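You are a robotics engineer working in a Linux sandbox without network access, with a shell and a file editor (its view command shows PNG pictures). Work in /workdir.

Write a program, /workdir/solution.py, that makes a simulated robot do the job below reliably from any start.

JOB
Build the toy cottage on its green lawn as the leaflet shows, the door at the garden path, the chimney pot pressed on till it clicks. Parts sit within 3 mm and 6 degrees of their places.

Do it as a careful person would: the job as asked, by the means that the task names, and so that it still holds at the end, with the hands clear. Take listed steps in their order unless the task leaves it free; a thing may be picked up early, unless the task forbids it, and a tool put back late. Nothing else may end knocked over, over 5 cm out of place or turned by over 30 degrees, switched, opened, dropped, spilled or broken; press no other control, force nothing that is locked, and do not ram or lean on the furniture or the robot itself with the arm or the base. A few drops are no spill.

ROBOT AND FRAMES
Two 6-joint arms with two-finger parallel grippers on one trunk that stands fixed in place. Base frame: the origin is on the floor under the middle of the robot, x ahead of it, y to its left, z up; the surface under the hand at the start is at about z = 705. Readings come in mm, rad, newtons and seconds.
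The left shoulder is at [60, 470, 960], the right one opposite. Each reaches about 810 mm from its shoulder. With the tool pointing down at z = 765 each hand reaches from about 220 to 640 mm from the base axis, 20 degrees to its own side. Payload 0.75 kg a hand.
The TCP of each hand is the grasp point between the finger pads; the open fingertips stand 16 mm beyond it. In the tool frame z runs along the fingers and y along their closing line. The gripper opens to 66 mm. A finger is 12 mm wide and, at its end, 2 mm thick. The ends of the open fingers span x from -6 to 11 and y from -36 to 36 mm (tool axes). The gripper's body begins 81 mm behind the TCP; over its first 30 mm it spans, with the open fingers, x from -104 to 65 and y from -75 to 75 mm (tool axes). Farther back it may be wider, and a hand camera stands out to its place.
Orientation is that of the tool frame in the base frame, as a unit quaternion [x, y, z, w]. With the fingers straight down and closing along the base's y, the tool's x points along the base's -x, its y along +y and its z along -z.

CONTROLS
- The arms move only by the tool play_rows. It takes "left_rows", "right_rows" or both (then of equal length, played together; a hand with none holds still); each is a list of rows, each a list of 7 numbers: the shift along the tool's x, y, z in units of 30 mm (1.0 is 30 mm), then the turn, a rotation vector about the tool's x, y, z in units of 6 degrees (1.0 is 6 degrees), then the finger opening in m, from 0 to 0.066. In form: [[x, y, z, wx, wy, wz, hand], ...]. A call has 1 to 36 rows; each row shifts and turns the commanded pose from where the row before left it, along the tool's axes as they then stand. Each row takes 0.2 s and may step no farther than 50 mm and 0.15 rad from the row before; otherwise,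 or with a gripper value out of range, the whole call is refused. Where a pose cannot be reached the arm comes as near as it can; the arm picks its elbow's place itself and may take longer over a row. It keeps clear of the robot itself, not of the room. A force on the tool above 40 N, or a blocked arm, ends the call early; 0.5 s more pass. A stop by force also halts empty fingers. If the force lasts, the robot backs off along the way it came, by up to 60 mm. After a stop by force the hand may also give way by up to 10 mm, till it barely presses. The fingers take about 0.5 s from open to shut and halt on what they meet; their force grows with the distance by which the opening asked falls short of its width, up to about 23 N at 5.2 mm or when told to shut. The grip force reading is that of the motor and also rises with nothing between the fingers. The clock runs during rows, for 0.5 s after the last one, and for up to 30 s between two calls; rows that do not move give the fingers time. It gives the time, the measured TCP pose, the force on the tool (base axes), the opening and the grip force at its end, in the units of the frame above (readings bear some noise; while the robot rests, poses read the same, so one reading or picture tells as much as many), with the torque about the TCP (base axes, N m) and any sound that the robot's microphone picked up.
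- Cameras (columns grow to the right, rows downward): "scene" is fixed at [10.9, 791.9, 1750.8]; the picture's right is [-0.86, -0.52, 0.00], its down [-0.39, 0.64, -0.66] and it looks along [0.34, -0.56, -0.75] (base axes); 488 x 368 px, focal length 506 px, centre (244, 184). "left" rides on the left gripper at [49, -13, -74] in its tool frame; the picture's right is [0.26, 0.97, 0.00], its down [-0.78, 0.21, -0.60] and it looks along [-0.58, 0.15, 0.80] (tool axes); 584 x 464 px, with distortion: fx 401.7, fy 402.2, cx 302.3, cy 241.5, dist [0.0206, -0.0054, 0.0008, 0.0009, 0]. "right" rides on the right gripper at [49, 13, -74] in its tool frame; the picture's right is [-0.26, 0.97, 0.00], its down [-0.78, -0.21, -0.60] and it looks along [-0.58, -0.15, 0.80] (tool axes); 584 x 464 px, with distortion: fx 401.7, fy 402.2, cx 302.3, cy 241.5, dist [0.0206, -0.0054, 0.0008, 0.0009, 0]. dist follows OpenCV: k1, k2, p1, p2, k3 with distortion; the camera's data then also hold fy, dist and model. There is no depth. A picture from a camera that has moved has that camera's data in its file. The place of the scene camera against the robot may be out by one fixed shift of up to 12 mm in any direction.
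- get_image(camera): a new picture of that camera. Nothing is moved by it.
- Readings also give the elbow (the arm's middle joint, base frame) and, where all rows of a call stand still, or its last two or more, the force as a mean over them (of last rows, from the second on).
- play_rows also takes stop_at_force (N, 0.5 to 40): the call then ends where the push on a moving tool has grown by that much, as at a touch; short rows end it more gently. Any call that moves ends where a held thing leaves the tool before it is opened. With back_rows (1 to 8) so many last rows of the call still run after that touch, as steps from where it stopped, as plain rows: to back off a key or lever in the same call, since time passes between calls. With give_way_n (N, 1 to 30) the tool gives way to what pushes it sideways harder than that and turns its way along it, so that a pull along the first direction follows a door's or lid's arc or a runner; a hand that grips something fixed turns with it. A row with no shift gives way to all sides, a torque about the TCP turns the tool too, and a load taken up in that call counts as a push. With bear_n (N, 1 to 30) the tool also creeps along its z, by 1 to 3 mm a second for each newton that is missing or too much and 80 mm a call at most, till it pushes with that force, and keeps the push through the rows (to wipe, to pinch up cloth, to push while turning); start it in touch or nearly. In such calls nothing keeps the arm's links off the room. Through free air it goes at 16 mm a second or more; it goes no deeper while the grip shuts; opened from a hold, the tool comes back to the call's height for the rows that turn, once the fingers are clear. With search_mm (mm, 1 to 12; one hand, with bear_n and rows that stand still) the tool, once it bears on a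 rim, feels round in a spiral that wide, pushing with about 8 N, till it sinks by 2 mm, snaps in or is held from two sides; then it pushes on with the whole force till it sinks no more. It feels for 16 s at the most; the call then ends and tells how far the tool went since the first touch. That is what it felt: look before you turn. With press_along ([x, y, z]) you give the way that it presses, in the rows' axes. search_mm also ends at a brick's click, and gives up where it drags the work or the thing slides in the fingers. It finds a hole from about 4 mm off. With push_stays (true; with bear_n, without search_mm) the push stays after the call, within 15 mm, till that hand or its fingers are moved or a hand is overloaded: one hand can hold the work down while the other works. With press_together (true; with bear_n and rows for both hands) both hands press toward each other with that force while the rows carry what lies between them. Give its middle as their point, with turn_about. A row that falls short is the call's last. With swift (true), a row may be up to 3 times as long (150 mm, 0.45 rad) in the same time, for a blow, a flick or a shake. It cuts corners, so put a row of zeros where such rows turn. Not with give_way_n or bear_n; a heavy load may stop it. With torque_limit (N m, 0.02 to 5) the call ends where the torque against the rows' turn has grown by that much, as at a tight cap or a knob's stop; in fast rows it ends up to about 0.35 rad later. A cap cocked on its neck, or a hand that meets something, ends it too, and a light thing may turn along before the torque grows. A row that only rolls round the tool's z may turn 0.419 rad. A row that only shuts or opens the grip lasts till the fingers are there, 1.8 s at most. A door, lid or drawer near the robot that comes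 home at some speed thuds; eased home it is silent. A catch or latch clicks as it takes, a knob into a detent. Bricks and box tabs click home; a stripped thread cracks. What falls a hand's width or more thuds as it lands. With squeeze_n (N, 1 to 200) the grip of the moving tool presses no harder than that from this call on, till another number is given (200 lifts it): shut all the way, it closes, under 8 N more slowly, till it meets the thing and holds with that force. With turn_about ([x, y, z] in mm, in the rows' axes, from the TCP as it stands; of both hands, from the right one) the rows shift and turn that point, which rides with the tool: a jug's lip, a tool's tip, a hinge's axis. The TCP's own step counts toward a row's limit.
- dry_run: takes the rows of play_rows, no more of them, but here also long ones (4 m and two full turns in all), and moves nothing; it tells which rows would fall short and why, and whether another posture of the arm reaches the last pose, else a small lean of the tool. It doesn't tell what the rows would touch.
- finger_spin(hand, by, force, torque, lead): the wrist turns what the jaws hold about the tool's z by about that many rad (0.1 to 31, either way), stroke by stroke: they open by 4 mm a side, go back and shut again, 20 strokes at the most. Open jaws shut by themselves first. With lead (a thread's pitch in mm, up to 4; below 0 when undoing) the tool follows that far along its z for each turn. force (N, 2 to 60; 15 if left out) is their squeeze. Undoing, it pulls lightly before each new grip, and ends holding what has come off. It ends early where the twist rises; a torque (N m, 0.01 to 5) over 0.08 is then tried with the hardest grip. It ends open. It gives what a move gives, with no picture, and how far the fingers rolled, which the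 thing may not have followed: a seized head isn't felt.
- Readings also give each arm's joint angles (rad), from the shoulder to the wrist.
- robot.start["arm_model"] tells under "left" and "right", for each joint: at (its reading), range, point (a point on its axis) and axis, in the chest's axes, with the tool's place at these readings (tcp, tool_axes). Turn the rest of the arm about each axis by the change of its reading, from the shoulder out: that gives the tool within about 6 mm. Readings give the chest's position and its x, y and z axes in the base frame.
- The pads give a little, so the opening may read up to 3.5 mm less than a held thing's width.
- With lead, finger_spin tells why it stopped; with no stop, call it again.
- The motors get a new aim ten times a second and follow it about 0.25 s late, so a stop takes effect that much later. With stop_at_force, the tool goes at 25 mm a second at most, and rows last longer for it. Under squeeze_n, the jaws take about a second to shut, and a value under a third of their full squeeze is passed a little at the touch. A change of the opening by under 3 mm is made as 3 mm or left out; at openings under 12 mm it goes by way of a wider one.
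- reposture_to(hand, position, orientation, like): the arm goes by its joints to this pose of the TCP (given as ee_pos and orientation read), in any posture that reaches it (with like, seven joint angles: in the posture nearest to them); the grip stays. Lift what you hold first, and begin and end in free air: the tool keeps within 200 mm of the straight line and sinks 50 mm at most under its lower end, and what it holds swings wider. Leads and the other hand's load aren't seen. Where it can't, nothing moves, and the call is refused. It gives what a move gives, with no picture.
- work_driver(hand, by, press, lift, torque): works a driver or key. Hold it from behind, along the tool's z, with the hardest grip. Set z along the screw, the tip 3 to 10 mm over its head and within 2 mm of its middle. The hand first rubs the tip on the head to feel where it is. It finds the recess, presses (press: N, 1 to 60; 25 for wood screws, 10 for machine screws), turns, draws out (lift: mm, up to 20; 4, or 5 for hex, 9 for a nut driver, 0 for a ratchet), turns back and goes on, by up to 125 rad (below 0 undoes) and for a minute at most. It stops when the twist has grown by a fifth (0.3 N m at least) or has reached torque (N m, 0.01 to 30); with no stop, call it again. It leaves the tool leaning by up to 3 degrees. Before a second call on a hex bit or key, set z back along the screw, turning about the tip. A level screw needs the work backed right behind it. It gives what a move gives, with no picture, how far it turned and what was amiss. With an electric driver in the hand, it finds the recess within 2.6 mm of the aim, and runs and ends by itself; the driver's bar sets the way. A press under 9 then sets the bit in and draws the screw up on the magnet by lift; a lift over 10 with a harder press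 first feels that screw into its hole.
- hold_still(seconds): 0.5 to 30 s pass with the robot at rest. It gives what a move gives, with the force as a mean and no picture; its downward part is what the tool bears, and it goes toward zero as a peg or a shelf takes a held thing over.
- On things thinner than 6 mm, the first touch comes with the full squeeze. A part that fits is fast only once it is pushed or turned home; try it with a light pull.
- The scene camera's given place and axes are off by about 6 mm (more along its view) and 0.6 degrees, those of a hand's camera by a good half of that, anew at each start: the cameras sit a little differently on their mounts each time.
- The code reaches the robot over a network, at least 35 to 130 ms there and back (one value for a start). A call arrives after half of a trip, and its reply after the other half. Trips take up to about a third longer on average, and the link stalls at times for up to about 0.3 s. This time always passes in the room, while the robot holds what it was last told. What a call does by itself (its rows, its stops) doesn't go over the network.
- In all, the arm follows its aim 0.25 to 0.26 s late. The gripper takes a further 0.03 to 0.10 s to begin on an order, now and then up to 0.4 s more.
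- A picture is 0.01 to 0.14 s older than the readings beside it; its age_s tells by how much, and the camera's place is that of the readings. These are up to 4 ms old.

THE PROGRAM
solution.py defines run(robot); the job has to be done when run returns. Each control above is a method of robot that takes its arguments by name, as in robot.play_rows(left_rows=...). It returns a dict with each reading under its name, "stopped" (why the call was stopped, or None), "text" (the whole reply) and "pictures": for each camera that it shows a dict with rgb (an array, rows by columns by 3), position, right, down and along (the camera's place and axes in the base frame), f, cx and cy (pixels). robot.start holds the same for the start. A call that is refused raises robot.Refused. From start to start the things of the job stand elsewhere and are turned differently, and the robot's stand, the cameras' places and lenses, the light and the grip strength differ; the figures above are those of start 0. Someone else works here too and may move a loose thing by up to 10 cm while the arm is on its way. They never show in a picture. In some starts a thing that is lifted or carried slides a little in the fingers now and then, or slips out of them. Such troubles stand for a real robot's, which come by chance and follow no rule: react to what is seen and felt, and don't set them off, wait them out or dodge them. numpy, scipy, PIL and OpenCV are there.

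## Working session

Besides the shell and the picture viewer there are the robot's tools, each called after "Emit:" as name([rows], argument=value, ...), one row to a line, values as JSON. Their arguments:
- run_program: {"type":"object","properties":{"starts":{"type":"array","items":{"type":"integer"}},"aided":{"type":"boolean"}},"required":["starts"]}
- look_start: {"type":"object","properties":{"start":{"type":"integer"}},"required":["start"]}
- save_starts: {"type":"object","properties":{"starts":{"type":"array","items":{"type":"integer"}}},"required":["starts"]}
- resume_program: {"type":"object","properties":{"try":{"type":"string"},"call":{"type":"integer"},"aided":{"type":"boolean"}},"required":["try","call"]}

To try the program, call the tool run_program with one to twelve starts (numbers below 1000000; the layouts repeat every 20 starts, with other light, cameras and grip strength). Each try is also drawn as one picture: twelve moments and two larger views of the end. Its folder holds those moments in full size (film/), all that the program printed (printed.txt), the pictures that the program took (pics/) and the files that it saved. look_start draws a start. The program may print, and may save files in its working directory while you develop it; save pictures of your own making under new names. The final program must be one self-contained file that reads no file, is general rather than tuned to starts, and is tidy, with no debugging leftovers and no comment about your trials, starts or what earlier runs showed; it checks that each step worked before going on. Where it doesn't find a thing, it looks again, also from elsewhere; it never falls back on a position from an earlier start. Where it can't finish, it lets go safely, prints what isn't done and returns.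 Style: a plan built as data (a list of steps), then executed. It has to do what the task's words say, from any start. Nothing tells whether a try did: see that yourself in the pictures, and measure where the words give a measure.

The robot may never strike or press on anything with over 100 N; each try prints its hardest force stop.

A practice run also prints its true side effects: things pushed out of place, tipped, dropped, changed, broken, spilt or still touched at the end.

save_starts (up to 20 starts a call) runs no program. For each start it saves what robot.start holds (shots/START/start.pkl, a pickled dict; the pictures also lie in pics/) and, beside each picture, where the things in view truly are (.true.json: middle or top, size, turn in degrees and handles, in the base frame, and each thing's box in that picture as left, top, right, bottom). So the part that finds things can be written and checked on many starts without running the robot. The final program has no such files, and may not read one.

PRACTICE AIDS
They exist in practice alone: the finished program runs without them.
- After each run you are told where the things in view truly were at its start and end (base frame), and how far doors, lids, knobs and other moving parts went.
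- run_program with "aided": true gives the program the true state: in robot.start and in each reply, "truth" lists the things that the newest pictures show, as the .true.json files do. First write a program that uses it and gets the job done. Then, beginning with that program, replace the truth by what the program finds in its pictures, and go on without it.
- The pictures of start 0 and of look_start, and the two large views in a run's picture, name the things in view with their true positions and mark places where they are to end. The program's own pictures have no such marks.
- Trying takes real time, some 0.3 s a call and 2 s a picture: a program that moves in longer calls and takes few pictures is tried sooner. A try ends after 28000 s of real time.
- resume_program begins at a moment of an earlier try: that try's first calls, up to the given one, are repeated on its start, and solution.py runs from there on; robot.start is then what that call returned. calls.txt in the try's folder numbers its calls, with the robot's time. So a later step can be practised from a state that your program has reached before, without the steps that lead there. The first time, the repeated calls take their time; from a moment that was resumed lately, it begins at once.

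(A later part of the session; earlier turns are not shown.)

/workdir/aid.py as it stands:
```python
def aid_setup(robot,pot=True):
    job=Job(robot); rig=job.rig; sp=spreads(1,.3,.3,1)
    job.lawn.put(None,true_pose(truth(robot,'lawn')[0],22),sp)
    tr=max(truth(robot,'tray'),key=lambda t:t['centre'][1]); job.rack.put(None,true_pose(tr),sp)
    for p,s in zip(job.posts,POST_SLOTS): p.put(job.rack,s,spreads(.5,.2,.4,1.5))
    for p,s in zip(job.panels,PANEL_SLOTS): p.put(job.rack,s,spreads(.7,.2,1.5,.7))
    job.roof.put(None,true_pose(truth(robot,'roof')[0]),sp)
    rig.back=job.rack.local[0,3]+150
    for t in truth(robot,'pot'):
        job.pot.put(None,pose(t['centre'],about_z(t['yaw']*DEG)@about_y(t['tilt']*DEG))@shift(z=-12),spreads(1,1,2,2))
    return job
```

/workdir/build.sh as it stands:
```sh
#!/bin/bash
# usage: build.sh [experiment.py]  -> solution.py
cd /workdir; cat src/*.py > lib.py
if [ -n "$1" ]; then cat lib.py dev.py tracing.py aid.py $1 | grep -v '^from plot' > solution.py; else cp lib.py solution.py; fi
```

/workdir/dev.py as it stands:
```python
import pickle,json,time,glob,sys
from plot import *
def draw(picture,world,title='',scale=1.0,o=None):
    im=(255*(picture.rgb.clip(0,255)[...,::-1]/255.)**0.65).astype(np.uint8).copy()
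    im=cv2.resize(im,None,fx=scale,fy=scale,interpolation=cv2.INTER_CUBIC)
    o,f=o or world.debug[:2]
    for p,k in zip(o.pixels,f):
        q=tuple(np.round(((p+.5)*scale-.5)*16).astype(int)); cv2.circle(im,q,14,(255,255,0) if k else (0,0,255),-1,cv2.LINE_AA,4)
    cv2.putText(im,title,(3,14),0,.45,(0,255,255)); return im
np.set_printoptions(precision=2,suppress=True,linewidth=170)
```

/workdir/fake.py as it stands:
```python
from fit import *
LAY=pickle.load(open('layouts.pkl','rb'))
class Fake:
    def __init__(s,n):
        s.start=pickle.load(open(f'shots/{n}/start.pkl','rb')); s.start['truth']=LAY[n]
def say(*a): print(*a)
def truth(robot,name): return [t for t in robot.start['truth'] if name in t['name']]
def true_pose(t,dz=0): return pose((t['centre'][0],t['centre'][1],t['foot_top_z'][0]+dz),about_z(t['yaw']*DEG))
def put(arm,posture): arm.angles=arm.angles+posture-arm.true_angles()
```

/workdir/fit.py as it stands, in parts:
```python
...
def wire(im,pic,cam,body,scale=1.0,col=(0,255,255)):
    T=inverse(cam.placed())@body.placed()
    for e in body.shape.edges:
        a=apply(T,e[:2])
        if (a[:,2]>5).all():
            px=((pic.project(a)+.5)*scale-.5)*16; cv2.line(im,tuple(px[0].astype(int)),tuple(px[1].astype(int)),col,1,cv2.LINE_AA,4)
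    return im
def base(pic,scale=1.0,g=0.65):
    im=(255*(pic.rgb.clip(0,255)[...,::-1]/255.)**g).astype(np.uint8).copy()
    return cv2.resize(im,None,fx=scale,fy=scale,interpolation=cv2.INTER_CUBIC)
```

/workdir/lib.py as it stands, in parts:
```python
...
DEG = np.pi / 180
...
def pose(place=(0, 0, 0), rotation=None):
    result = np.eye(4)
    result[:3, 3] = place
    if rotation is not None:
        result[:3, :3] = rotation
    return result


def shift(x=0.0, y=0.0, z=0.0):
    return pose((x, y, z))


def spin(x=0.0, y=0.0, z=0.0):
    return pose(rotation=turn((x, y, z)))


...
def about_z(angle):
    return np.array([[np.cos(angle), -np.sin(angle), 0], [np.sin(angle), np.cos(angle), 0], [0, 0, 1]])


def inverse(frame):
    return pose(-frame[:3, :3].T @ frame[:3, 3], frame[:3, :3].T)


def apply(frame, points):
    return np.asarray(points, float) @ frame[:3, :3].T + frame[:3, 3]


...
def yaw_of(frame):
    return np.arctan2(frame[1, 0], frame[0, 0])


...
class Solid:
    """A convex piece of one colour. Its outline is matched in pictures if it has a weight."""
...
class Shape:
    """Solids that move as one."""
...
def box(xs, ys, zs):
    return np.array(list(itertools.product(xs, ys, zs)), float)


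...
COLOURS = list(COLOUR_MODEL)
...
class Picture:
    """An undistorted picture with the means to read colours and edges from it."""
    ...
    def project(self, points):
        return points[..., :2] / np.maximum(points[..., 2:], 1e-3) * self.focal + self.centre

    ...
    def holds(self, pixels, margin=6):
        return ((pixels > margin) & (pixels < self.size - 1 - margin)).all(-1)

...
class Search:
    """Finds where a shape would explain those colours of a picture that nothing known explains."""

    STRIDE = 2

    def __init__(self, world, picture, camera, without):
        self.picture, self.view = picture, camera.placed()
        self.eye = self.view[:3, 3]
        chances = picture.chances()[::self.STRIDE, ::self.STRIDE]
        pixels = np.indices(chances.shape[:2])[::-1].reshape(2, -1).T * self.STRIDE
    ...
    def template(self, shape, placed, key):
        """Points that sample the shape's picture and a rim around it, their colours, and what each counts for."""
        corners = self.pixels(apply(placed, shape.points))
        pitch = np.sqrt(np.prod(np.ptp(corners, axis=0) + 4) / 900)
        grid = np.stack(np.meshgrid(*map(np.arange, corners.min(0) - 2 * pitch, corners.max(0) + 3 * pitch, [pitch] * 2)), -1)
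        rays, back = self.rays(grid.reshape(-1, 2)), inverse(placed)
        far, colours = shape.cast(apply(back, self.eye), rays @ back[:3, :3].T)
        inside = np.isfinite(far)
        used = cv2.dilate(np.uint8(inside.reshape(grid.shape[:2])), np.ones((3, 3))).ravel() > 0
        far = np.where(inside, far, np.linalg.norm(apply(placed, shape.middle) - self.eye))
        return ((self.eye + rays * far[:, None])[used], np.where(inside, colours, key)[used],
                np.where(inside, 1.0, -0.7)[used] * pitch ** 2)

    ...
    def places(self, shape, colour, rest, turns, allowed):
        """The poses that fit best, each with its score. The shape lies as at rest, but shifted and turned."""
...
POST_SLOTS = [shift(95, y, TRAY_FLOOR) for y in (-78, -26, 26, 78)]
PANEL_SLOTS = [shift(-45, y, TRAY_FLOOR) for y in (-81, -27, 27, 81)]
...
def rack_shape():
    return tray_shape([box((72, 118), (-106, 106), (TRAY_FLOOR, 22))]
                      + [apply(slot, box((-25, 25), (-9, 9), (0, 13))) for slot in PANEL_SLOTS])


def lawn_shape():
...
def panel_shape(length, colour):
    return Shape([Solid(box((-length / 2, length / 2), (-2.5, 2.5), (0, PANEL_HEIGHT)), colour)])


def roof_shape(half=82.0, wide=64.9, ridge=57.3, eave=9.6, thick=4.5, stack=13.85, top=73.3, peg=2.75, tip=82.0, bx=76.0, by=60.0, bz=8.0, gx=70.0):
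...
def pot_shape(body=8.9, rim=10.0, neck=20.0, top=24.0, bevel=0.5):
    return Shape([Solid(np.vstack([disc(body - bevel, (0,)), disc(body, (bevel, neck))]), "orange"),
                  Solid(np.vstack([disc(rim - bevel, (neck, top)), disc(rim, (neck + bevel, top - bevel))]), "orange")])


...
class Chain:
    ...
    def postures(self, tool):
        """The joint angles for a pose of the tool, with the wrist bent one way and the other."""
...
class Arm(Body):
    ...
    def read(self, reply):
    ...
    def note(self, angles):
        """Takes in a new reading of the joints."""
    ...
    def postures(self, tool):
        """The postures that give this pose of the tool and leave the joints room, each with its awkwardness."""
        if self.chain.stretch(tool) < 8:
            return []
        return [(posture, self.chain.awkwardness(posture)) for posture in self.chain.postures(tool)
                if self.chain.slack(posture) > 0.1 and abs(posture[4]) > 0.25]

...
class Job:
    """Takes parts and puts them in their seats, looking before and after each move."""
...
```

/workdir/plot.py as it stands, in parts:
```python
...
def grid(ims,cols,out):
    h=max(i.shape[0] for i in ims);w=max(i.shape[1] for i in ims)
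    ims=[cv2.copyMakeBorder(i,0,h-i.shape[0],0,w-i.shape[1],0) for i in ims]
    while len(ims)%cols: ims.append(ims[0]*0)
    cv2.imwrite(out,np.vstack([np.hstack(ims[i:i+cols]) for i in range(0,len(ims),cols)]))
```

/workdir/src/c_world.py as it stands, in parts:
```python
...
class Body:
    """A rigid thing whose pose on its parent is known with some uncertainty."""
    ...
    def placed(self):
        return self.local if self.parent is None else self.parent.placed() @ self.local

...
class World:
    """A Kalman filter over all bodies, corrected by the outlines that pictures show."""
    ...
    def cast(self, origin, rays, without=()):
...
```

Emit:
run_program(starts=[0,3,7,11,13,18], aided=true)

```text
start 0: the program ran to its end; ended at 7 s after 8 calls; force stops 0; side effects: none; picture: runs/012_start0/film.png
truly, at the start (base frame, mm): cottage lawn middle [441.0, -9.0, 716.0], turned -101.0 degrees; grooved corner post middle [355.0, 195.0, 760.0], turned -91.0 degrees; grooved corner post middle [407.0, 194.0, 760.0], turned -91.0 degrees; grooved corner post middle [459.0, 193.0, 760.0], turned -91.0 degrees; grooved corner post middle [511.0, 192.0, 760.0], turned -91.0 degrees; cottage blue window panel middle [463.0, 333.0, 748.0], turned -91.0 degrees; cottage short side panel middle [355.0, 335.0, 748.0], turned -91.0 degrees; cottage short side panel middle [517.0, 332.0, 748.0], turned -91.0 degrees; cottage yellow door panel middle [409.0, 334.0, 748.0], turned -91.0 degrees; cottage roof middle [459.0, -287.0, 752.0], turned -74.0 degrees; chimney pot middle [421.0, -431.0, 720.0], turned -79.0 degrees; wooden play tray middle [435.0, 289.0, 716.0], turned -91.0 degrees; wooden play tray middle [440.0, -313.0,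 712.0], turned -88.0 degrees; blue stacking ring middle [635.0, -220.0, 714.0], turned -90.0 degrees; left birch drawer middle [431.0, -6.0, 591.0], slid to 0.0 (shut 0.0, open 304.0)
truly, at the end (base frame, mm): cottage lawn middle [441.0, -9.0, 716.0], turned -101.0 degrees; grooved corner post middle [355.0, 195.0, 760.0], turned -91.0 degrees; grooved corner post middle [407.0, 194.0, 760.0], turned -91.0 degrees; grooved corner post middle [459.0, 193.0, 760.0], turned -91.0 degrees; grooved corner post middle [511.0, 192.0, 760.0], turned -91.0 degrees; cottage blue window panel middle [463.0, 333.0, 748.0], turned -91.0 degrees; cottage short side panel middle [355.0, 335.0, 748.0], turned -91.0 degrees; cottage short side panel middle [517.0, 332.0, 748.0], turned -91.0 degrees; cottage yellow door panel middle [409.0, 334.0, 748.0], turned -91.0 degrees; cottage roof middle [459.0, -287.0, 752.0], turned -74.0 degrees; chimney pot middle [421.0, -431.0, 720.0], turned -79.0 degrees; wooden play tray middle [435.0, 289.0, 716.0], turned -91.0 degrees; wooden play tray middle [440.0, -313.0, 712.0], turned -88.0 degrees; green hexagon block middle [658.0, -449.0, 724.0], turned -39.0 degrees; blue cylinder block middle [658.0, -343.0, 724.0], turned -73.0 degrees; leaflet middle [729.0, 147.0, 838.0], turned -90.0 degrees
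truly, parts that move: left birch drawer slides from 0 (shut) to 304 (open) mm: 0 at the start, 0 to 0 on the way, 0 at the end

start 3: the program ran to its end; ended at 8 s after 8 calls; force stops 0; side effects: none; picture: runs/012_start3/film.png
truly, at the start (base frame, mm): cottage lawn middle [401.0, 100.0, 716.0], turned -112.0 degrees; grooved corner post middle [351.0, 310.0, 760.0], turned -93.0 degrees; grooved corner post middle [403.0, 307.0, 760.0], turned -93.0 degrees; grooved corner post middle [455.0, 305.0, 760.0], turned -93.0 degrees; grooved corner post middle [507.0, 302.0, 760.0], turned -93.0 degrees; cottage blue window panel middle [463.0, 444.0, 748.0], turned -93.0 degrees; cottage short side panel middle [355.0, 450.0, 748.0], turned -93.0 degrees; cottage short side panel middle [517.0, 442.0, 748.0], turned -93.0 degrees; cottage yellow door panel middle [409.0, 447.0, 748.0], turned -93.0 degrees; cottage roof middle [463.0, -226.0, 752.0], turned -109.0 degrees; chimney pot middle [331.0, -260.0, 720.0], turned -129.0 degrees; wooden play tray middle [433.0, 401.0, 716.0], turned -93.0 degrees; wooden play tray middle [423.0, -208.0, 712.0], turned -92.0 degrees; leaflet middle [689.0, 240.0, 838.0], turned -90.0 degrees; top grey drawer middle [424.0, 536.0, 567.0], slid to 0.0 (shut 0.0, open 296.0); left birch drawer middle [431.0, 94.0, 591.0], slid to 0.0 (shut 0.0, open 304.0)
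truly, at the end (base frame, mm): cottage lawn middle [401.0, 100.0, 716.0], turned -112.0 degrees; grooved corner post middle [351.0, 310.0, 760.0], turned -93.0 degrees; grooved corner post middle [403.0, 307.0, 760.0], turned -93.0 degrees; grooved corner post middle [455.0, 305.0, 760.0], turned -93.0 degrees; grooved corner post middle [507.0, 302.0, 760.0], turned -93.0 degrees; cottage blue window panel middle [463.0, 444.0, 748.0], turned -93.0 degrees; cottage short side panel middle [355.0, 450.0, 748.0], turned -93.0 degrees; cottage short side panel middle [517.0, 442.0, 748.0], turned -93.0 degrees; cottage yellow door panel middle [409.0, 447.0, 748.0], turned -93.0 degrees; cottage roof middle [463.0, -226.0, 752.0], turned -109.0 degrees; chimney pot middle [331.0, -260.0, 720.0], turned -129.0 degrees; wooden play tray middle [433.0, 401.0, 716.0], turned -93.0 degrees; leaflet middle [689.0, 240.0, 838.0], turned -90.0 degrees; wooden play tray middle [423.0, -208.0, 712.0], turned -92.0 degrees; glockenspiel mallet middle [562.0, -520.0, 713.0], turned -90.0 degrees; green hexagon block middle [658.0, -349.0, 724.0], turned -39.0 degrees
truly, parts that move: top grey drawer slides from 0 (shut) to 296 (open) mm: 0 at the start, 0 to 0 on the way, 0 at the end; left birch drawer slides from 0 (shut) to 304 (open) mm: 0 at the start, 0 to 0 on the way, 0 at the end

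start 7: the program ran to its end; ended at 7 s after 8 calls; force stops 0; side effects: none; picture: runs/012_start7/film.png
truly, at the start (base frame, mm): cottage lawn middle [441.0, 143.0, 716.0], turned 77.0 degrees; grooved corner post middle [341.0, 379.0, 760.0], turned -100.0 degrees; grooved corner post middle [392.0, 370.0, 760.0], turned -100.0 degrees; grooved corner post middle [443.0, 360.0, 760.0], turned -100.0 degrees; grooved corner post middle [494.0, 351.0, 760.0], turned -100.0 degrees; cottage blue window panel middle [469.0, 498.0, 748.0], turned -100.0 degrees; cottage short side panel middle [363.0, 517.0, 748.0], turned -100.0 degrees; cottage short side panel middle [522.0, 488.0, 748.0], turned -100.0 degrees; cottage yellow door panel middle [416.0, 507.0, 748.0], turned -100.0 degrees; cottage roof middle [418.0, -139.0, 752.0], turned -63.0 degrees; chimney pot middle [444.0, -340.0, 715.0], turned -23.0 degrees; wooden play tray middle [435.0, 458.0, 716.0], turned -100.0 degrees; wooden play tray middle [435.0, -150.0, 712.0], turned -90.0 degrees; left birch drawer middle [431.0, 144.0, 591.0], slid to 0.0 (shut 0.0, open 304.0); blue stacking ring middle [635.0, -70.0, 714.0], turned -90.0 degrees
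truly, at the end (base frame, mm): cottage lawn middle [441.0, 143.0, 716.0], turned 77.0 degrees; grooved corner post middle [341.0, 379.0, 760.0], turned -100.0 degrees; grooved corner post middle [392.0, 370.0, 760.0], turned -100.0 degrees; grooved corner post middle [443.0, 360.0, 760.0], turned -100.0 degrees; grooved corner post middle [494.0, 351.0, 760.0], turned -100.0 degrees; cottage blue window panel middle [469.0, 498.0, 748.0], turned -100.0 degrees; cottage short side panel middle [363.0, 517.0, 748.0], turned -100.0 degrees; cottage short side panel middle [522.0, 488.0, 748.0], turned -100.0 degrees; cottage yellow door panel middle [416.0, 507.0, 748.0], turned -100.0 degrees; cottage roof middle [418.0, -139.0, 752.0], turned -63.0 degrees; chimney pot middle [444.0, -340.0, 715.0], turned -23.0 degrees; wooden play tray middle [435.0, 458.0, 716.0], turned -100.0 degrees; glockenspiel mallet middle [562.0, -470.0, 713.0], turned -90.0 degrees; wooden play tray middle [435.0, -150.0, 712.0], turned -90.0 degrees; leaflet middle [735.0, 269.0, 838.0], turned -92.0 degrees; toy glockenspiel middle [650.0, -470.0, 718.0], turned -90.0 degrees
truly, parts that move: left birch drawer slides from 0 (shut) to 304 (open) mm: 0 at the start, 0 to 0 on the way, 0 at the end

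start 11: the program ran to its end; ended at 6 s after 8 calls; force stops 0; side effects: none; picture: runs/012_start11/film.png
truly, at the start (base frame, mm): cottage lawn middle [314.0, -53.0, 716.0], turned -100.0 degrees; grooved corner post middle [260.0, 173.0, 760.0], turned -91.0 degrees; grooved corner post middle [312.0, 171.0, 760.0], turned -91.0 degrees; grooved corner post middle [364.0, 170.0, 760.0], turned -91.0 degrees; grooved corner post middle [416.0, 169.0, 760.0], turned -91.0 degrees; cottage blue window panel middle [368.0, 310.0, 748.0], turned -91.0 degrees; cottage short side panel middle [260.0, 313.0, 748.0], turned -91.0 degrees; cottage short side panel middle [422.0, 309.0, 748.0], turned -91.0 degrees; cottage yellow door panel middle [314.0, 311.0, 748.0], turned -91.0 degrees; cottage roof middle [280.0, -311.0, 752.0], turned -96.0 degrees; chimney pot middle [332.0, -442.0, 720.0], turned 17.0 degrees; blue stacking ring middle [535.0, -220.0, 714.0], turned -90.0 degrees; wooden play tray middle [340.0, 266.0, 716.0], turned -91.0 degrees; green stacking ring middle [615.0, -165.0, 714.0], turned -90.0 degrees; red cube block middle [580.0, -290.0, 721.0], turned -90.0 degrees; wooden play tray middle [322.0, -345.0, 712.0], turned -88.0 degrees
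truly, at the end (base frame, mm): cottage lawn middle [314.0, -53.0, 716.0], turned -100.0 degrees; grooved corner post middle [260.0, 173.0, 760.0], turned -91.0 degrees; grooved corner post middle [312.0, 171.0, 760.0], turned -91.0 degrees; grooved corner post middle [364.0, 170.0, 760.0], turned -91.0 degrees; grooved corner post middle [416.0, 169.0, 760.0], turned -91.0 degrees; cottage blue window panel middle [368.0, 310.0, 748.0], turned -91.0 degrees; cottage short side panel middle [260.0, 313.0, 748.0], turned -91.0 degrees; cottage short side panel middle [422.0, 309.0, 748.0], turned -91.0 degrees; cottage yellow door panel middle [314.0, 311.0, 748.0], turned -91.0 degrees; cottage roof middle [280.0, -311.0, 752.0], turned -96.0 degrees; chimney pot middle [332.0, -442.0, 720.0], turned 17.0 degrees; wooden play tray middle [340.0, 266.0, 716.0], turned -91.0 degrees; wooden play tray middle [322.0, -345.0, 712.0], turned -88.0 degrees; green hexagon block middle [558.0, -449.0, 724.0], turned -39.0 degrees; blue cylinder block middle [558.0, -343.0, 724.0], turned -73.0 degrees; yellow triangle block middle [585.0, -393.0, 724.0], turned -56.0 degrees

start 13: the program ran to its end; ended at 7 s after 8 calls; force stops 0; side effects: none; picture: runs/012_start13/film.png
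truly, at the start (base frame, mm): cottage lawn middle [444.0, -18.0, 716.0], turned 2.0 degrees; grooved corner post middle [360.0, 148.0, 760.0], turned -91.0 degrees; grooved corner post middle [412.0, 147.0, 760.0], turned -91.0 degrees; grooved corner post middle [464.0, 146.0, 760.0], turned -91.0 degrees; grooved corner post middle [516.0, 145.0, 760.0], turned -91.0 degrees; cottage blue window panel middle [468.0, 286.0, 748.0], turned -91.0 degrees; cottage short side panel middle [360.0, 288.0, 748.0], turned -91.0 degrees; cottage short side panel middle [522.0, 285.0, 748.0], turned -91.0 degrees; cottage yellow door panel middle [414.0, 287.0, 748.0], turned -91.0 degrees; cottage roof middle [384.0, -239.0, 752.0], turned 104.0 degrees; wooden play tray middle [424.0, -279.0, 712.0], turned -91.0 degrees; wooden play tray middle [440.0, 242.0, 716.0], turned -91.0 degrees; blue stacking ring middle [635.0, -220.0, 714.0], turned -90.0 degrees; left birch drawer middle [431.0, -6.0, 591.0], slid to 0.0 (shut 0.0, open 304.0); leaflet middle [722.0, 146.0, 838.0], turned -98.0 degrees; green stacking ring middle [715.0, -165.0, 714.0], turned -90.0 degrees
truly, at the end (base frame, mm): cottage lawn middle [444.0, -18.0, 716.0], turned 2.0 degrees; grooved corner post middle [360.0, 148.0, 760.0], turned -91.0 degrees; grooved corner post middle [412.0, 147.0, 760.0], turned -91.0 degrees; grooved corner post middle [464.0, 146.0, 760.0], turned -91.0 degrees; grooved corner post middle [516.0, 145.0, 760.0], turned -91.0 degrees; cottage blue window panel middle [468.0, 286.0, 748.0], turned -91.0 degrees; cottage short side panel middle [360.0, 288.0, 748.0], turned -91.0 degrees; cottage short side panel middle [522.0, 285.0, 748.0], turned -91.0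 degrees; cottage yellow door panel middle [414.0, 287.0, 748.0], turned -91.0 degrees; cottage roof middle [384.0, -239.0, 752.0], turned 104.0 degrees; chimney pot middle [378.0, -483.0, 714.0], turned 116.0 degrees; wooden play tray middle [440.0, 242.0, 716.0], turned -91.0 degrees; wooden play tray middle [424.0, -279.0, 712.0], turned -91.0 degrees; green hexagon block middle [658.0, -449.0, 724.0], turned -39.0 degrees; blue cylinder block middle [658.0, -343.0, 724.0], turned -73.0 degrees; leaflet middle [722.0, 146.0, 838.0], turned -98.0 degrees
truly, parts that move: left birch drawer slides from 0 (shut) to 304 (open) mm: 0 at the start, 0 to 0 on the way, 0 at the end

start 18: the program ran to its end; ended at 7 s after 8 calls; force stops 0; side effects: none; picture: runs/012_start18/film.png
truly, at the start (base frame, mm): cottage lawn middle [343.0, 46.0, 716.0], turned 103.0 degrees; grooved corner post middle [308.0, 233.0, 760.0], turned -91.0 degrees; grooved corner post middle [360.0, 232.0, 760.0], turned -91.0 degrees; grooved corner post middle [412.0, 231.0, 760.0], turned -91.0 degrees; grooved corner post middle [464.0, 231.0, 760.0], turned -91.0 degrees; cottage blue window panel middle [414.0, 371.0, 748.0], turned -91.0 degrees; cottage short side panel middle [306.0, 373.0, 748.0], turned -91.0 degrees; cottage short side panel middle [468.0, 371.0, 748.0], turned -91.0 degrees; cottage yellow door panel middle [360.0, 372.0, 748.0], turned -91.0 degrees; cottage roof middle [368.0, -201.0, 752.0], turned -18.0 degrees; chimney pot middle [326.0, -352.0, 723.0], turned -93.0 degrees; wooden play tray middle [387.0, 327.0, 716.0], turned -91.0 degrees; left birch drawer middle [381.0, 44.0, 591.0], slid to 0.0 (shut 0.0, open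 304.0); wooden play tray middle [391.0, -256.0, 712.0], turned -93.0 degrees; leaflet middle [665.0, 199.0, 838.0], turned -85.0 degrees; blue stacking ring middle [585.0, -170.0, 714.0], turned -90.0 degrees
truly, at the end (base frame, mm): cottage lawn middle [343.0, 46.0, 716.0], turned 103.0 degrees; grooved corner post middle [308.0, 233.0, 760.0], turned -91.0 degrees; grooved corner post middle [360.0, 232.0, 760.0], turned -91.0 degrees; grooved corner post middle [412.0, 231.0, 760.0], turned -91.0 degrees; grooved corner post middle [464.0, 231.0, 760.0], turned -91.0 degrees; cottage blue window panel middle [414.0, 371.0, 748.0], turned -91.0 degrees; cottage short side panel middle [306.0, 373.0, 748.0], turned -91.0 degrees; cottage short side panel middle [468.0, 371.0, 748.0], turned -91.0 degrees; cottage yellow door panel middle [360.0, 372.0, 748.0], turned -91.0 degrees; cottage roof middle [368.0, -201.0, 752.0], turned -18.0 degrees; chimney pot middle [326.0, -352.0, 723.0], turned -93.0 degrees; wooden play tray middle [387.0, 327.0, 716.0], turned -91.0 degrees; wooden play tray middle [391.0, -256.0, 712.0], turned -93.0 degrees; leaflet middle [665.0, 199.0, 838.0], turned -85.0 degrees; green hexagon block middle [608.0, -399.0, 724.0], turned -39.0 degrees; blue cylinder block middle [608.0, -293.0, 724.0], turned -73.0 degrees
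truly, parts that move: left birch drawer slides from 0 (shut) to 304 (open) mm: 0 at the start, 0 to 0 on the way, 0 at the end
```

```bash
cd /workdir && cat > t23.py <<'E'
from fake import *
def load(f):
    d=json.load(open(f[:-4]+'.json')); d['rgb']=cv2.imread(f)[...,::-1]; return d
def kit_shape():
    return Shape(rack_shape().solids+[Solid(apply(s,x.points),x.colour) for s in POST_SLOTS for x in [Solid(box((-10,10),(-10,10),(0,99)),'brown')]]+[Solid(apply(s,x.points),x.colour) for s,k in zip(PANEL_SLOTS,((69,"white"),(99,"yellow"),(99,"blue"),(69,"white"))) for x in panel_shape(*k).solids])
if __name__=='__main__':
  ims=[]
  for n in map(int,sys.argv[1:]):
    fs=sorted(glob.glob(f'runs/012_start{n}/pics/00[1-9]*.png')); job=Job(Fake(n)); w=job.world
    for f,(shape,col,rest,turns) in zip(fs,((roof_shape(),'red',shift(z=711),2),(pot_shape(),'orange',shift(z=718)@spin(y=87.3*DEG),1),(lawn_shape(),'green',shift(z=727),1),(kit_shape(),'yellow',shift(z=705),1))):
        a=job.rig.left if 'left' in f else job.rig.right; pic=Picture(load(f)); a.note(min(a.postures(pic.given@inverse(a.mount)),key=lambda o:o[1])[0]); a.picture=pic
        t0=time.time(); S=Search(w,pic,a.camera,()); r=S.places(shape,col,rest,turns,lambda p:True)
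        print(n,col,'%.1fs'%(time.time()-t0),[('%.2f'%q,int(s),np.round(apply(T,shape.middle)[:2]).tolist(),int(yaw_of(T)/DEG)) for q,s,T in r[:4]])
        im=base(pic)
        if r:
            b=Body(World(),'x',None,r[0][2],np.zeros(6),shape); wire(im,pic,a.camera,b)
        ims.append(cv2.resize(im,None,fx=.8,fy=.8,interpolation=cv2.INTER_AREA))
  grid(ims,4,'v/m1.png')
E
python3 t23.py 0 3 7 11 18
```

```text
0 red 0.2s [('0.67', 15007, [468.0, -275.0], 106), ('0.63', 13936, [468.0, -275.0], 108)]
0 orange 0.2s [('0.46', 212, [433.0, -429.0], 102), ('0.47', 209, [434.0, -429.0], -77)]
0 green 0.4s [('0.53', 17836, [452.0, -11.0], -102), ('0.44', 14587, [454.0, -12.0], 77), ('0.02', 814, [655.0, -136.0], -100), ('0.02', 698, [667.0, -114.0], -81)]
0 yellow 0.3s [('0.18', 14338, [407.0, 520.0], 83), ('0.18', 14192, [420.0, 490.0], 92)]
3 red 0.3s [('0.64', 14247, [448.0, -244.0], 70), ('0.64', 14217, [447.0, -244.0], 70), ('0.02', 569, [702.0, -156.0], 6), ('0.02', 534, [709.0, -164.0], 0)]
3 orange 0.3s [('0.54', 317, [622.0, -478.0], -157), ('0.54', 316, [623.0, -478.0], -158), ('0.48', 243, [312.0, -265.0], -126), ('0.50', 242, [311.0, -265.0], 48)]
3 green 0.5s [('0.64', 21084, [416.0, 115.0], -115), ('0.63', 20985, [417.0, 115.0], -114), ('0.07', 2360, [569.0, 207.0], 82), ('0.05', 1578, [572.0, 173.0], 148)]
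3 yellow 0.8s [('0.39', 29792, [442.0, 412.0], -91), ('0.39', 29666, [402.0, 409.0], -76), ('0.33', 25409, [441.0, 356.0], 160), ('0.32', 24322, [457.0, 351.0], 153)]
7 red 0.2s [('0.59', 13310, [422.0, -109.0], 118), ('0.59', 13155, [421.0, -109.0], 123)]
7 orange 0.2s [('0.56', 275, [465.0, -310.0], 80), ('0.54', 273, [464.0, -309.0], -103)]
7 green 0.9s [('0.64', 21006, [452.0, 138.0], 76), ('0.53', 17434, [452.0, 138.0], -103), ('0.11', 3731, [597.0, 224.0], 75), ('0.10', 3537, [602.0, 224.0], 76)]
7 yellow 0.6s [('0.43', 32907, [444.0, 461.0], -101), ('0.39', 29956, [451.0, 451.0], -92), ('0.35', 27389, [495.0, 364.0], 157), ('0.35', 27345, [497.0, 368.0], 165)]
11 red 0.2s [('0.48', 10802, [267.0, -315.0], 81), ('0.47', 10722, [266.0, -316.0], 82), ('0.03', 700, [630.0, -330.0], 114), ('0.03', 699, [630.0, -338.0], 111)]
11 orange 0.3s [('0.52', 288, [495.0, -568.0], 82), ('0.52', 282, [496.0, -567.0], -92), ('0.39', 182, [321.0, -437.0], 21), ('0.39', 176, [320.0, -437.0], -165)]
11 green 0.8s [('0.54', 18202, [304.0, -70.0], -97), ('0.53', 18090, [304.0, -70.0], -97), ('0.08', 2792, [673.0, -128.0], 84), ('0.07', 2689, [665.0, -121.0], 93)]
11 yellow 0.6s [('0.40', 30208, [445.0, 409.0], -10), ('0.39', 30028, [445.0, 421.0], -17), ('0.31', 23998, [440.0, 238.0], 127), ('0.31', 23885, [440.0, 238.0], 124)]
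18 red 0.2s [('0.64', 14461, [371.0, -199.0], 160), ('0.64', 14434, [372.0, -199.0], 161), ('0.01', 284, [674.0, -296.0], -10), ('0.01', 273, [668.0, -302.0], 160)]
18 orange 0.3s [('0.34', 192, [564.0, -524.0], -178), ('0.33', 184, [561.0, -525.0], 8), ('0.31', 141, [330.0, -356.0], 143), ('0.30', 141, [330.0, -356.0], -62)]
18 green 0.7s [('0.61', 19963, [357.0, 44.0], 103), ('0.51', 16823, [358.0, 44.0], -77), ('0.07', 2342, [732.0, -186.0], -11), ('0.06', 2011, [703.0, -184.0], 32)]
18 yellow 0.7s [('0.45', 34911, [393.0, 335.0], -91), ('0.39', 30484, [411.0, 351.0], -73), ('0.30', 22868, [418.0, 322.0], 143), ('0.30', 22715, [458.0, 316.0], 128)]
```

View /workdir/v/m1.png

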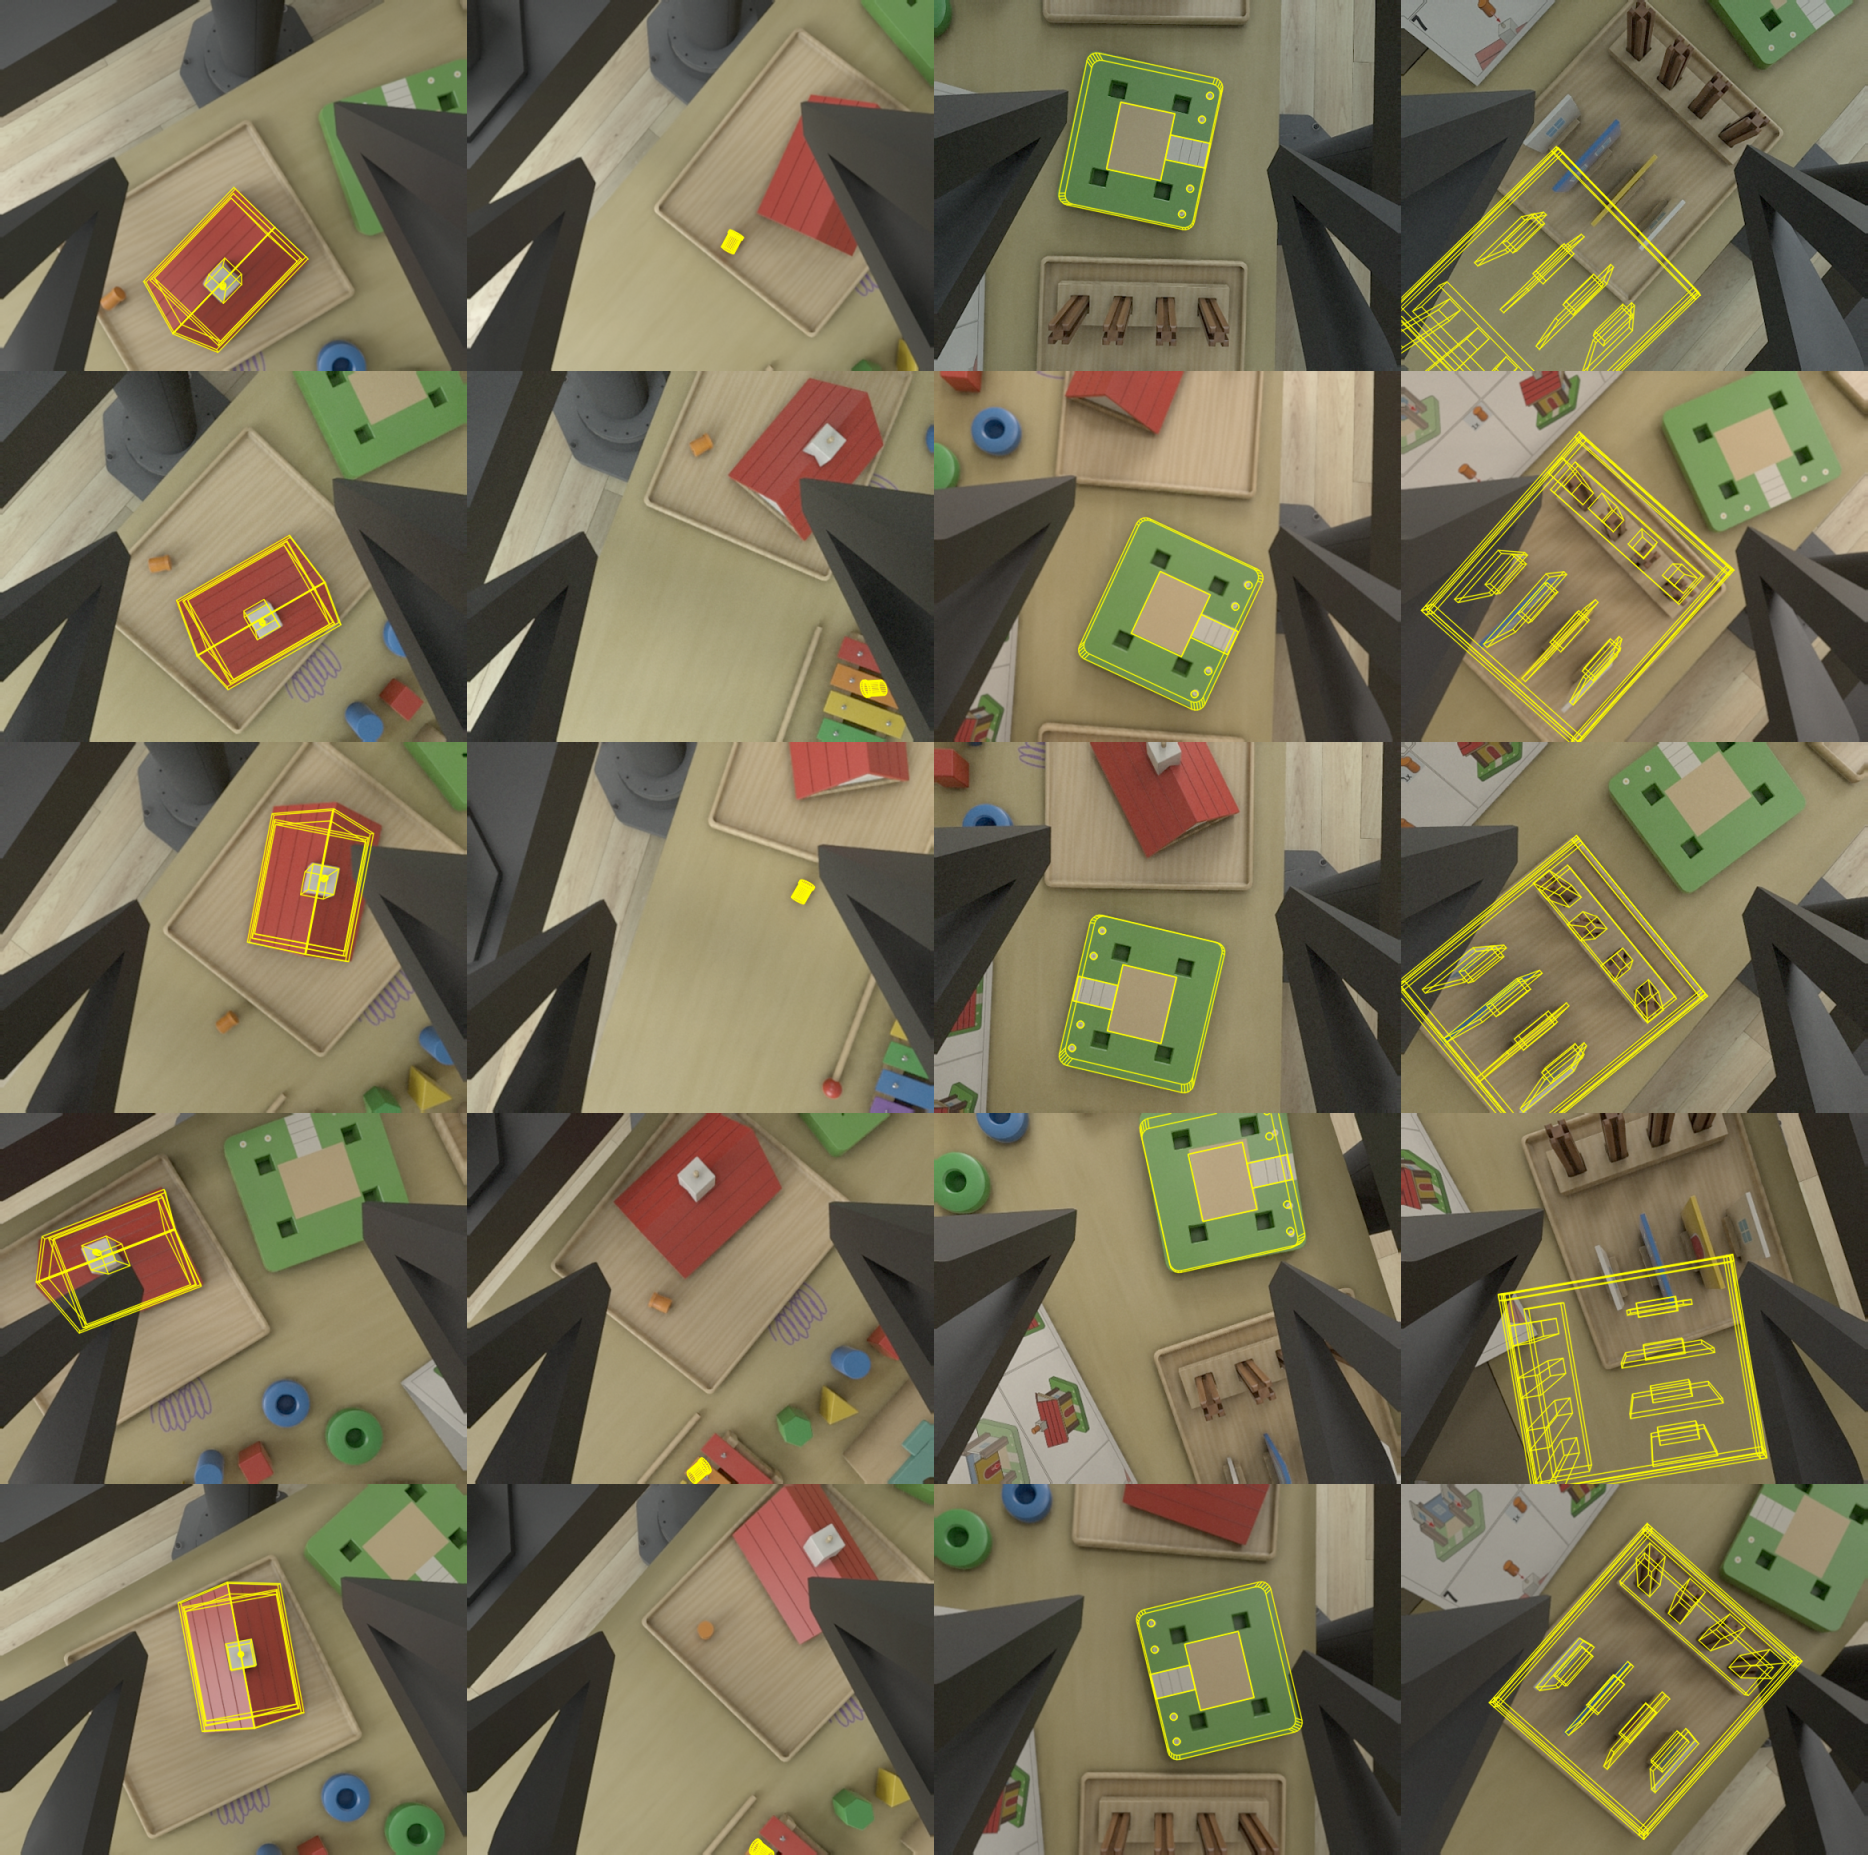

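```bash
cd /workdir && cat > src/c_z_search.py <<'E'


Find = namedtuple("Find", "score quality placed")


class Search:
    """Finds where a shape would explain those colours of a picture that nothing known explains."""

    STRIDE = 2

    def __init__(self, world, picture, camera, without):
        self.picture, self.view = picture, camera.placed()
        self.eye = self.view[:3, 3]
        chances = picture.chances()[::self.STRIDE, ::self.STRIDE]
        pixels = np.indices(chances.shape[:2])[::-1].reshape(2, -1).T * self.STRIDE
        far, colour = world.cast(self.eye, self.rays(pixels), without)
        known = (np.isfinite(far) & (colour != COLOURS.index("wood"))).reshape(chances.shape[:2])
        self.open = ~known * (1 - chances[..., COLOURS.index("black")])
        self.chances = chances * ~known[..., None]

    def rays(self, pixels):
        return self.picture.rays(pixels) @ self.view[:3, :3].T

    def pixels(self, points):
        return self.picture.project((points - self.eye) @ self.view[:3, :3])

    def seeds(self, colour, height):
        """Points at that height, behind the patches of the colour, the largest first."""
        patches = cv2.morphologyEx(np.uint8(self.chances[..., colour] > 0.5), cv2.MORPH_OPEN, np.ones((2, 2)))
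        _, _, stats, middles = cv2.connectedComponentsWithStats(patches)
        rays = self.rays(middles[1:][np.argsort(-stats[1:, cv2.CC_STAT_AREA])] * self.STRIDE)
        rays = rays[rays[:, 2] < -0.2]
        return self.eye + rays * (height - self.eye[2]) / rays[:, 2:]

    def template(self, shape, placed, key):
        """Points that sample the shape's picture and a rim around it, their colours, and what each counts for."""
        corners = self.pixels(apply(placed, shape.points))
        pitch = min(np.sqrt(np.prod(np.ptp(corners, axis=0) + 4) / 500), max(5.0, np.ptp(corners, axis=0).max() / 70))
        grid = np.stack(np.meshgrid(*map(np.arange, corners.min(0) - 2 * pitch, corners.max(0) + 3 * pitch,
                                         [pitch] * 2)), -1)
        rays, back = self.rays(grid.reshape(-1, 2)), inverse(placed)
        far, colours = shape.cast(apply(back, self.eye), rays @ back[:3, :3].T)
        inside = np.isfinite(far)
        used = cv2.dilate(np.uint8(inside.reshape(grid.shape[:2])), np.ones((3, 3))).ravel() > 0
        far = np.where(inside, far, np.linalg.norm(apply(placed, shape.middle) - self.eye))
        return ((self.eye + rays * far[:, None])[used], np.where(inside, colours, key)[used],
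                np.where(inside, 1.0, -0.7)[used] * pitch ** 2)

    def slide(self, shape, placed, key, span, blurred=None):
        """The best fit among level shifts of up to the span. On a blurred picture only the inside counts."""
        points, colours, counts = self.template(shape, placed, key)
        steps = np.linspace(-span, span, 5 if blurred is None else 9)
        shifts = box(steps, steps, (0,))
        pixels = self.pixels(points + shifts[:, None])
        shown = self.picture.holds(pixels, 1)
        columns, rows = np.moveaxis((pixels / self.STRIDE + 0.5).astype(int) * shown[..., None], -1, 0)
        areas = np.maximum(counts, 0)
        if blurred is None:
            scores = shown * self.chances[rows, columns, colours] @ counts - 0.2 * shown * self.open[rows, columns] @ areas
        else:
            scores = shown * blurred[rows, columns, colours] @ areas
        return Find(scores.max(), scores.max() / max(areas.sum(), 1), pose(shifts[scores.argmax()]) @ placed)

    def places(self, shape, colour, rest, turns, allowed):
        """The best fits, the very best first. The shape lies as at rest, but shifted and turned."""
        key = COLOURS.index(colour)
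        anchor = apply(rest, shape.middles[shape.colours == key].mean(0))
        span, rough, found = 0.4 * shape.radius, [], []
        blurred = cv2.GaussianBlur(self.chances, (0, 0),
                                   span / 8 * self.picture.focal[0] / (self.eye[2] - anchor[2]) / self.STRIDE)
        for seed in [seed for seed in self.seeds(key, anchor[2]) if allowed(seed)][:6]:
            fits = [self.slide(shape, pose(seed, about_z(yaw)) @ pose(-anchor) @ rest, key, span, blurred)
                    for yaw in np.arange(0, 360 / turns, 15) * DEG]
            rough += sorted(fits, key=lambda fit: -fit.score)[:3]
        for fit in sorted(rough, key=lambda fit: -fit.score)[:9]:
            for step in (1 / 4, 1 / 8, 1 / 20):
                middle = pose(apply(fit.placed, shape.middle))
                fit = max((self.slide(shape, middle @ spin(z=way * step * 26 * DEG) @ inverse(middle) @ fit.placed, key,
                                      step * span) for way in (-1, 0, 1)), key=lambda fit: fit.score)
            found.append(fit)
        return sorted(found, key=lambda fit: -fit.score)
E
./build.sh; sed -i 's/return Shape(rack_shape().solids+/return Shape(/; s/(kit_shape(),.yellow./(kit_shape(),"brown"/; s/lambda p:True/lambda p:p[0]<max(truth(Fake(n),"tray"),key=lambda t:t["centre"][1])["centre"][0]+140/; s/\[(.%.2f.%q,int(s),np.round(apply(T,shape.middle)\[:2\]).tolist(),int(yaw_of(T)\/DEG)) for q,s,T in r\[:4\]\]/[("%.2f"%q,*np.round(apply(T,shape.middle)[:2]).astype(int).tolist(),int(yaw_of(T)\/DEG)) for s,q,T in r[:5]]/' t23.py; python3 t23.py 0 3 7 11 13 18
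```

```text
0 red 0.2s [('0.77', 467, -274, 105), ('0.73', 467, -275, 101), ('0.72', 469, -274, 108)]
0 orange 0.1s [('0.57', 434, -428, 96), ('0.54', 434, -429, 103), ('0.58', 434, -429, -81)]
0 green 0.4s [('0.64', 454, -13, -103), ('0.63', 453, -11, -101), ('0.54', 454, -11, 76)]
0 brown 1.6s [('0.47', 442, 292, -93), ('0.47', 441, 292, -93), ('0.46', 441, 292, -93), ('0.13', 560, 278, -100), ('0.13', 570, 271, -108)]
3 red 0.2s [('0.74', 448, -243, 71), ('0.74', 448, -243, 70), ('0.69', 450, -242, 78)]
3 orange 0.1s [('0.63', 311, -266, 48), ('0.60', 312, -265, -129), ('0.59', 312, -265, -121)]
3 green 0.4s [('0.73', 416, 115, -113), ('0.73', 416, 115, -114), ('0.63', 416, 115, 65)]
3 brown 1.2s [('0.14', 566, 383, -115), ('0.16', 554, 396, -136), ('0.15', 551, 397, -133), ('0.13', 550, 422, -153), ('0.12', 551, 422, -153)]
7 red 0.2s [('0.69', 422, -109, 119), ('0.69', 422, -109, 123), ('0.68', 421, -109, 116)]
7 orange 0.1s [('0.65', 464, -309, -103), ('0.67', 465, -309, 79), ('0.65', 465, -309, -101)]
7 green 0.4s [('0.73', 451, 138, 76), ('0.71', 452, 137, 78), ('0.63', 451, 138, -103)]
7 brown 1.4s [('0.40', 442, 457, -101), ('0.39', 442, 456, -100), ('0.39', 442, 457, -100), ('0.38', 442, 456, -101), ('0.11', 587, 313, 136)]
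11 red 0.2s [('0.55', 266, -315, 82), ('0.55', 267, -314, 82), ('0.50', 266, -317, 71)]
11 orange 0.1s [('0.48', 320, -438, 20), ('0.48', 320, -437, 22), ('0.49', 321, -437, -163)]
11 green 0.4s [('0.64', 304, -69, -98), ('0.64', 304, -69, -98), ('0.54', 306, -70, 79)]
11 brown 1.6s [('0.31', 343, 238, -90), ('0.31', 342, 240, -90), ('0.31', 342, 239, -88), ('0.23', 343, 244, -86), ('0.23', 342, 252, -86)]
13 red 0.2s [('0.70', 367, -245, 106), ('0.70', 367, -246, 108), ('0.68', 368, -242, 101)]
13 orange 0.1s [('0.62', 361, -472, 37), ('0.61', 362, -471, -142), ('0.60', 362, -471, 37)]
13 green 0.7s [('0.65', 461, -30, -1), ('0.64', 462, -31, -3), ('0.63', 462, -33, -3), ('0.62', 461, -33, -3), ('0.55', 461, -30, 178)]
13 brown 1.7s [('0.41', 450, 240, -95), ('0.40', 450, 241, -95), ('0.40', 450, 240, -95), ('0.40', 450, 240, -95), ('0.39', 450, 242, -95)]
18 red 0.3s [('0.74', 372, -199, 161), ('0.73', 372, -199, 161), ('0.66', 371, -199, -11)]
18 orange 0.2s [('0.39', 329, -357, -67), ('0.38', 331, -357, -48), ('0.38', 329, -356, -14)]
18 green 0.4s [('0.71', 357, 45, 103), ('0.69', 357, 45, 101), ('0.61', 357, 45, -76)]
18 brown 1.6s [('0.42', 395, 331, -91), ('0.43', 395, 331, -91), ('0.14', 530, 309, -113), ('0.15', 510, 328, -136), ('0.14', 511, 330, -139)]
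```

```bash
cd /workdir && python3 - <<'E'
s=open('src/c_z_search.py').read()
s=s.replace('''        return ((self.eye + rays * far[:, None])[used], np.where(inside, colours, key)[used],
                np.where(inside, 1.0, -0.7)[used] * pitch ** 2)''','''        colours = np.where(inside, colours, key)
        counts = np.where(inside, 1.0, -0.7) / np.sqrt(np.bincount(colours, inside)[colours] + 1)
        return (self.eye + rays * far[:, None])[used], colours[used], counts[used] / max(counts[inside].sum(), 1)''')
s=s.replace('Find(scores.max(), scores.max() / max(areas.sum(), 1), pose','Find(scores.max(), pose').replace('"score quality placed"','"score placed"')
open('src/c_z_search.py','w').write(s)
E
./build.sh; sed -i 's/for s,q,T in r/for q,T in r/; s/r\[0\]\[2\]/r[0][1]/' t23.py; python3 t23.py 0 3 7 11 13 18 | grep -v "red\|orange"; python3 - <<'E'
import sys; sys.argv=['x']
exec(open('/workdir/t23.py').read().split("if __name__")[0])
PAL=np.array([(140,180,210),(0,200,0),(20,60,120),(255,255,255),(0,0,0),(255,0,0),(0,255,255),(0,0,255),(0,140,255),(255,0,255)],float)
ims=[]
for n in (0,3,11):
    f=sorted(glob.glob(f'runs/012_start{n}/pics/00[1-9]*.png'))[3]; pic=Picture(load(f)); ims+=[base(pic),(pic.chances()@PAL).astype(np.uint8)]
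grid(ims[::2]+ims[1::2],3,'v/m1.png')
E
```

```text
0 green 0.5s [('0.57', 454, -13, -103), ('0.57', 453, -11, -101), ('0.50', 456, -19, -108)]
0 brown 2.0s [('0.49', 441, 292, -93), ('0.49', 442, 293, -93), ('0.49', 443, 293, -93), ('0.49', 441, 294, -93), ('0.48', 442, 293, -93)]
3 green 0.5s [('0.72', 416, 115, -113), ('0.72', 417, 114, -113), ('0.59', 415, 109, -123)]
3 brown 1.4s [('0.31', 438, 411, -95), ('0.31', 437, 411, -96), ('0.30', 437, 412, -95), ('0.30', 437, 411, -96), ('0.15', 553, 396, -136)]
7 green 0.4s [('0.72', 451, 138, 76), ('0.69', 452, 137, 78), ('0.63', 451, 141, 71)]
7 brown 1.5s [('0.42', 442, 457, -101), ('0.41', 442, 457, -101), ('0.41', 442, 456, -100), ('0.40', 442, 457, -100), ('0.40', 442, 456, -101)]
11 green 0.5s [('0.63', 304, -69, -98), ('0.63', 303, -69, -96), ('0.57', 301, -75, -110)]
11 brown 2.1s [('0.34', 343, 237, -88), ('0.34', 343, 240, -90), ('0.34', 343, 238, -90), ('0.27', 343, 244, -86), ('0.25', 342, 242, -86)]
13 green 0.9s [('0.66', 461, -31, -1), ('0.65', 462, -31, -3), ('0.64', 462, -33, -3), ('0.63', 461, -33, -3), ('0.58', 457, -29, 3)]
13 brown 1.9s [('0.40', 450, 240, -95), ('0.39', 450, 240, -95), ('0.39', 450, 240, -95), ('0.39', 450, 241, -95), ('0.38', 450, 239, -95)]
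18 green 0.5s [('0.68', 356, 44, 103), ('0.67', 356, 45, 101), ('0.59', 355, 39, 108)]
18 brown 1.7s [('0.44', 395, 331, -91), ('0.44', 395, 332, -91), ('0.35', 394, 333, -93), ('0.35', 394, 333, -93), ('0.34', 393, 330, -93)]
```

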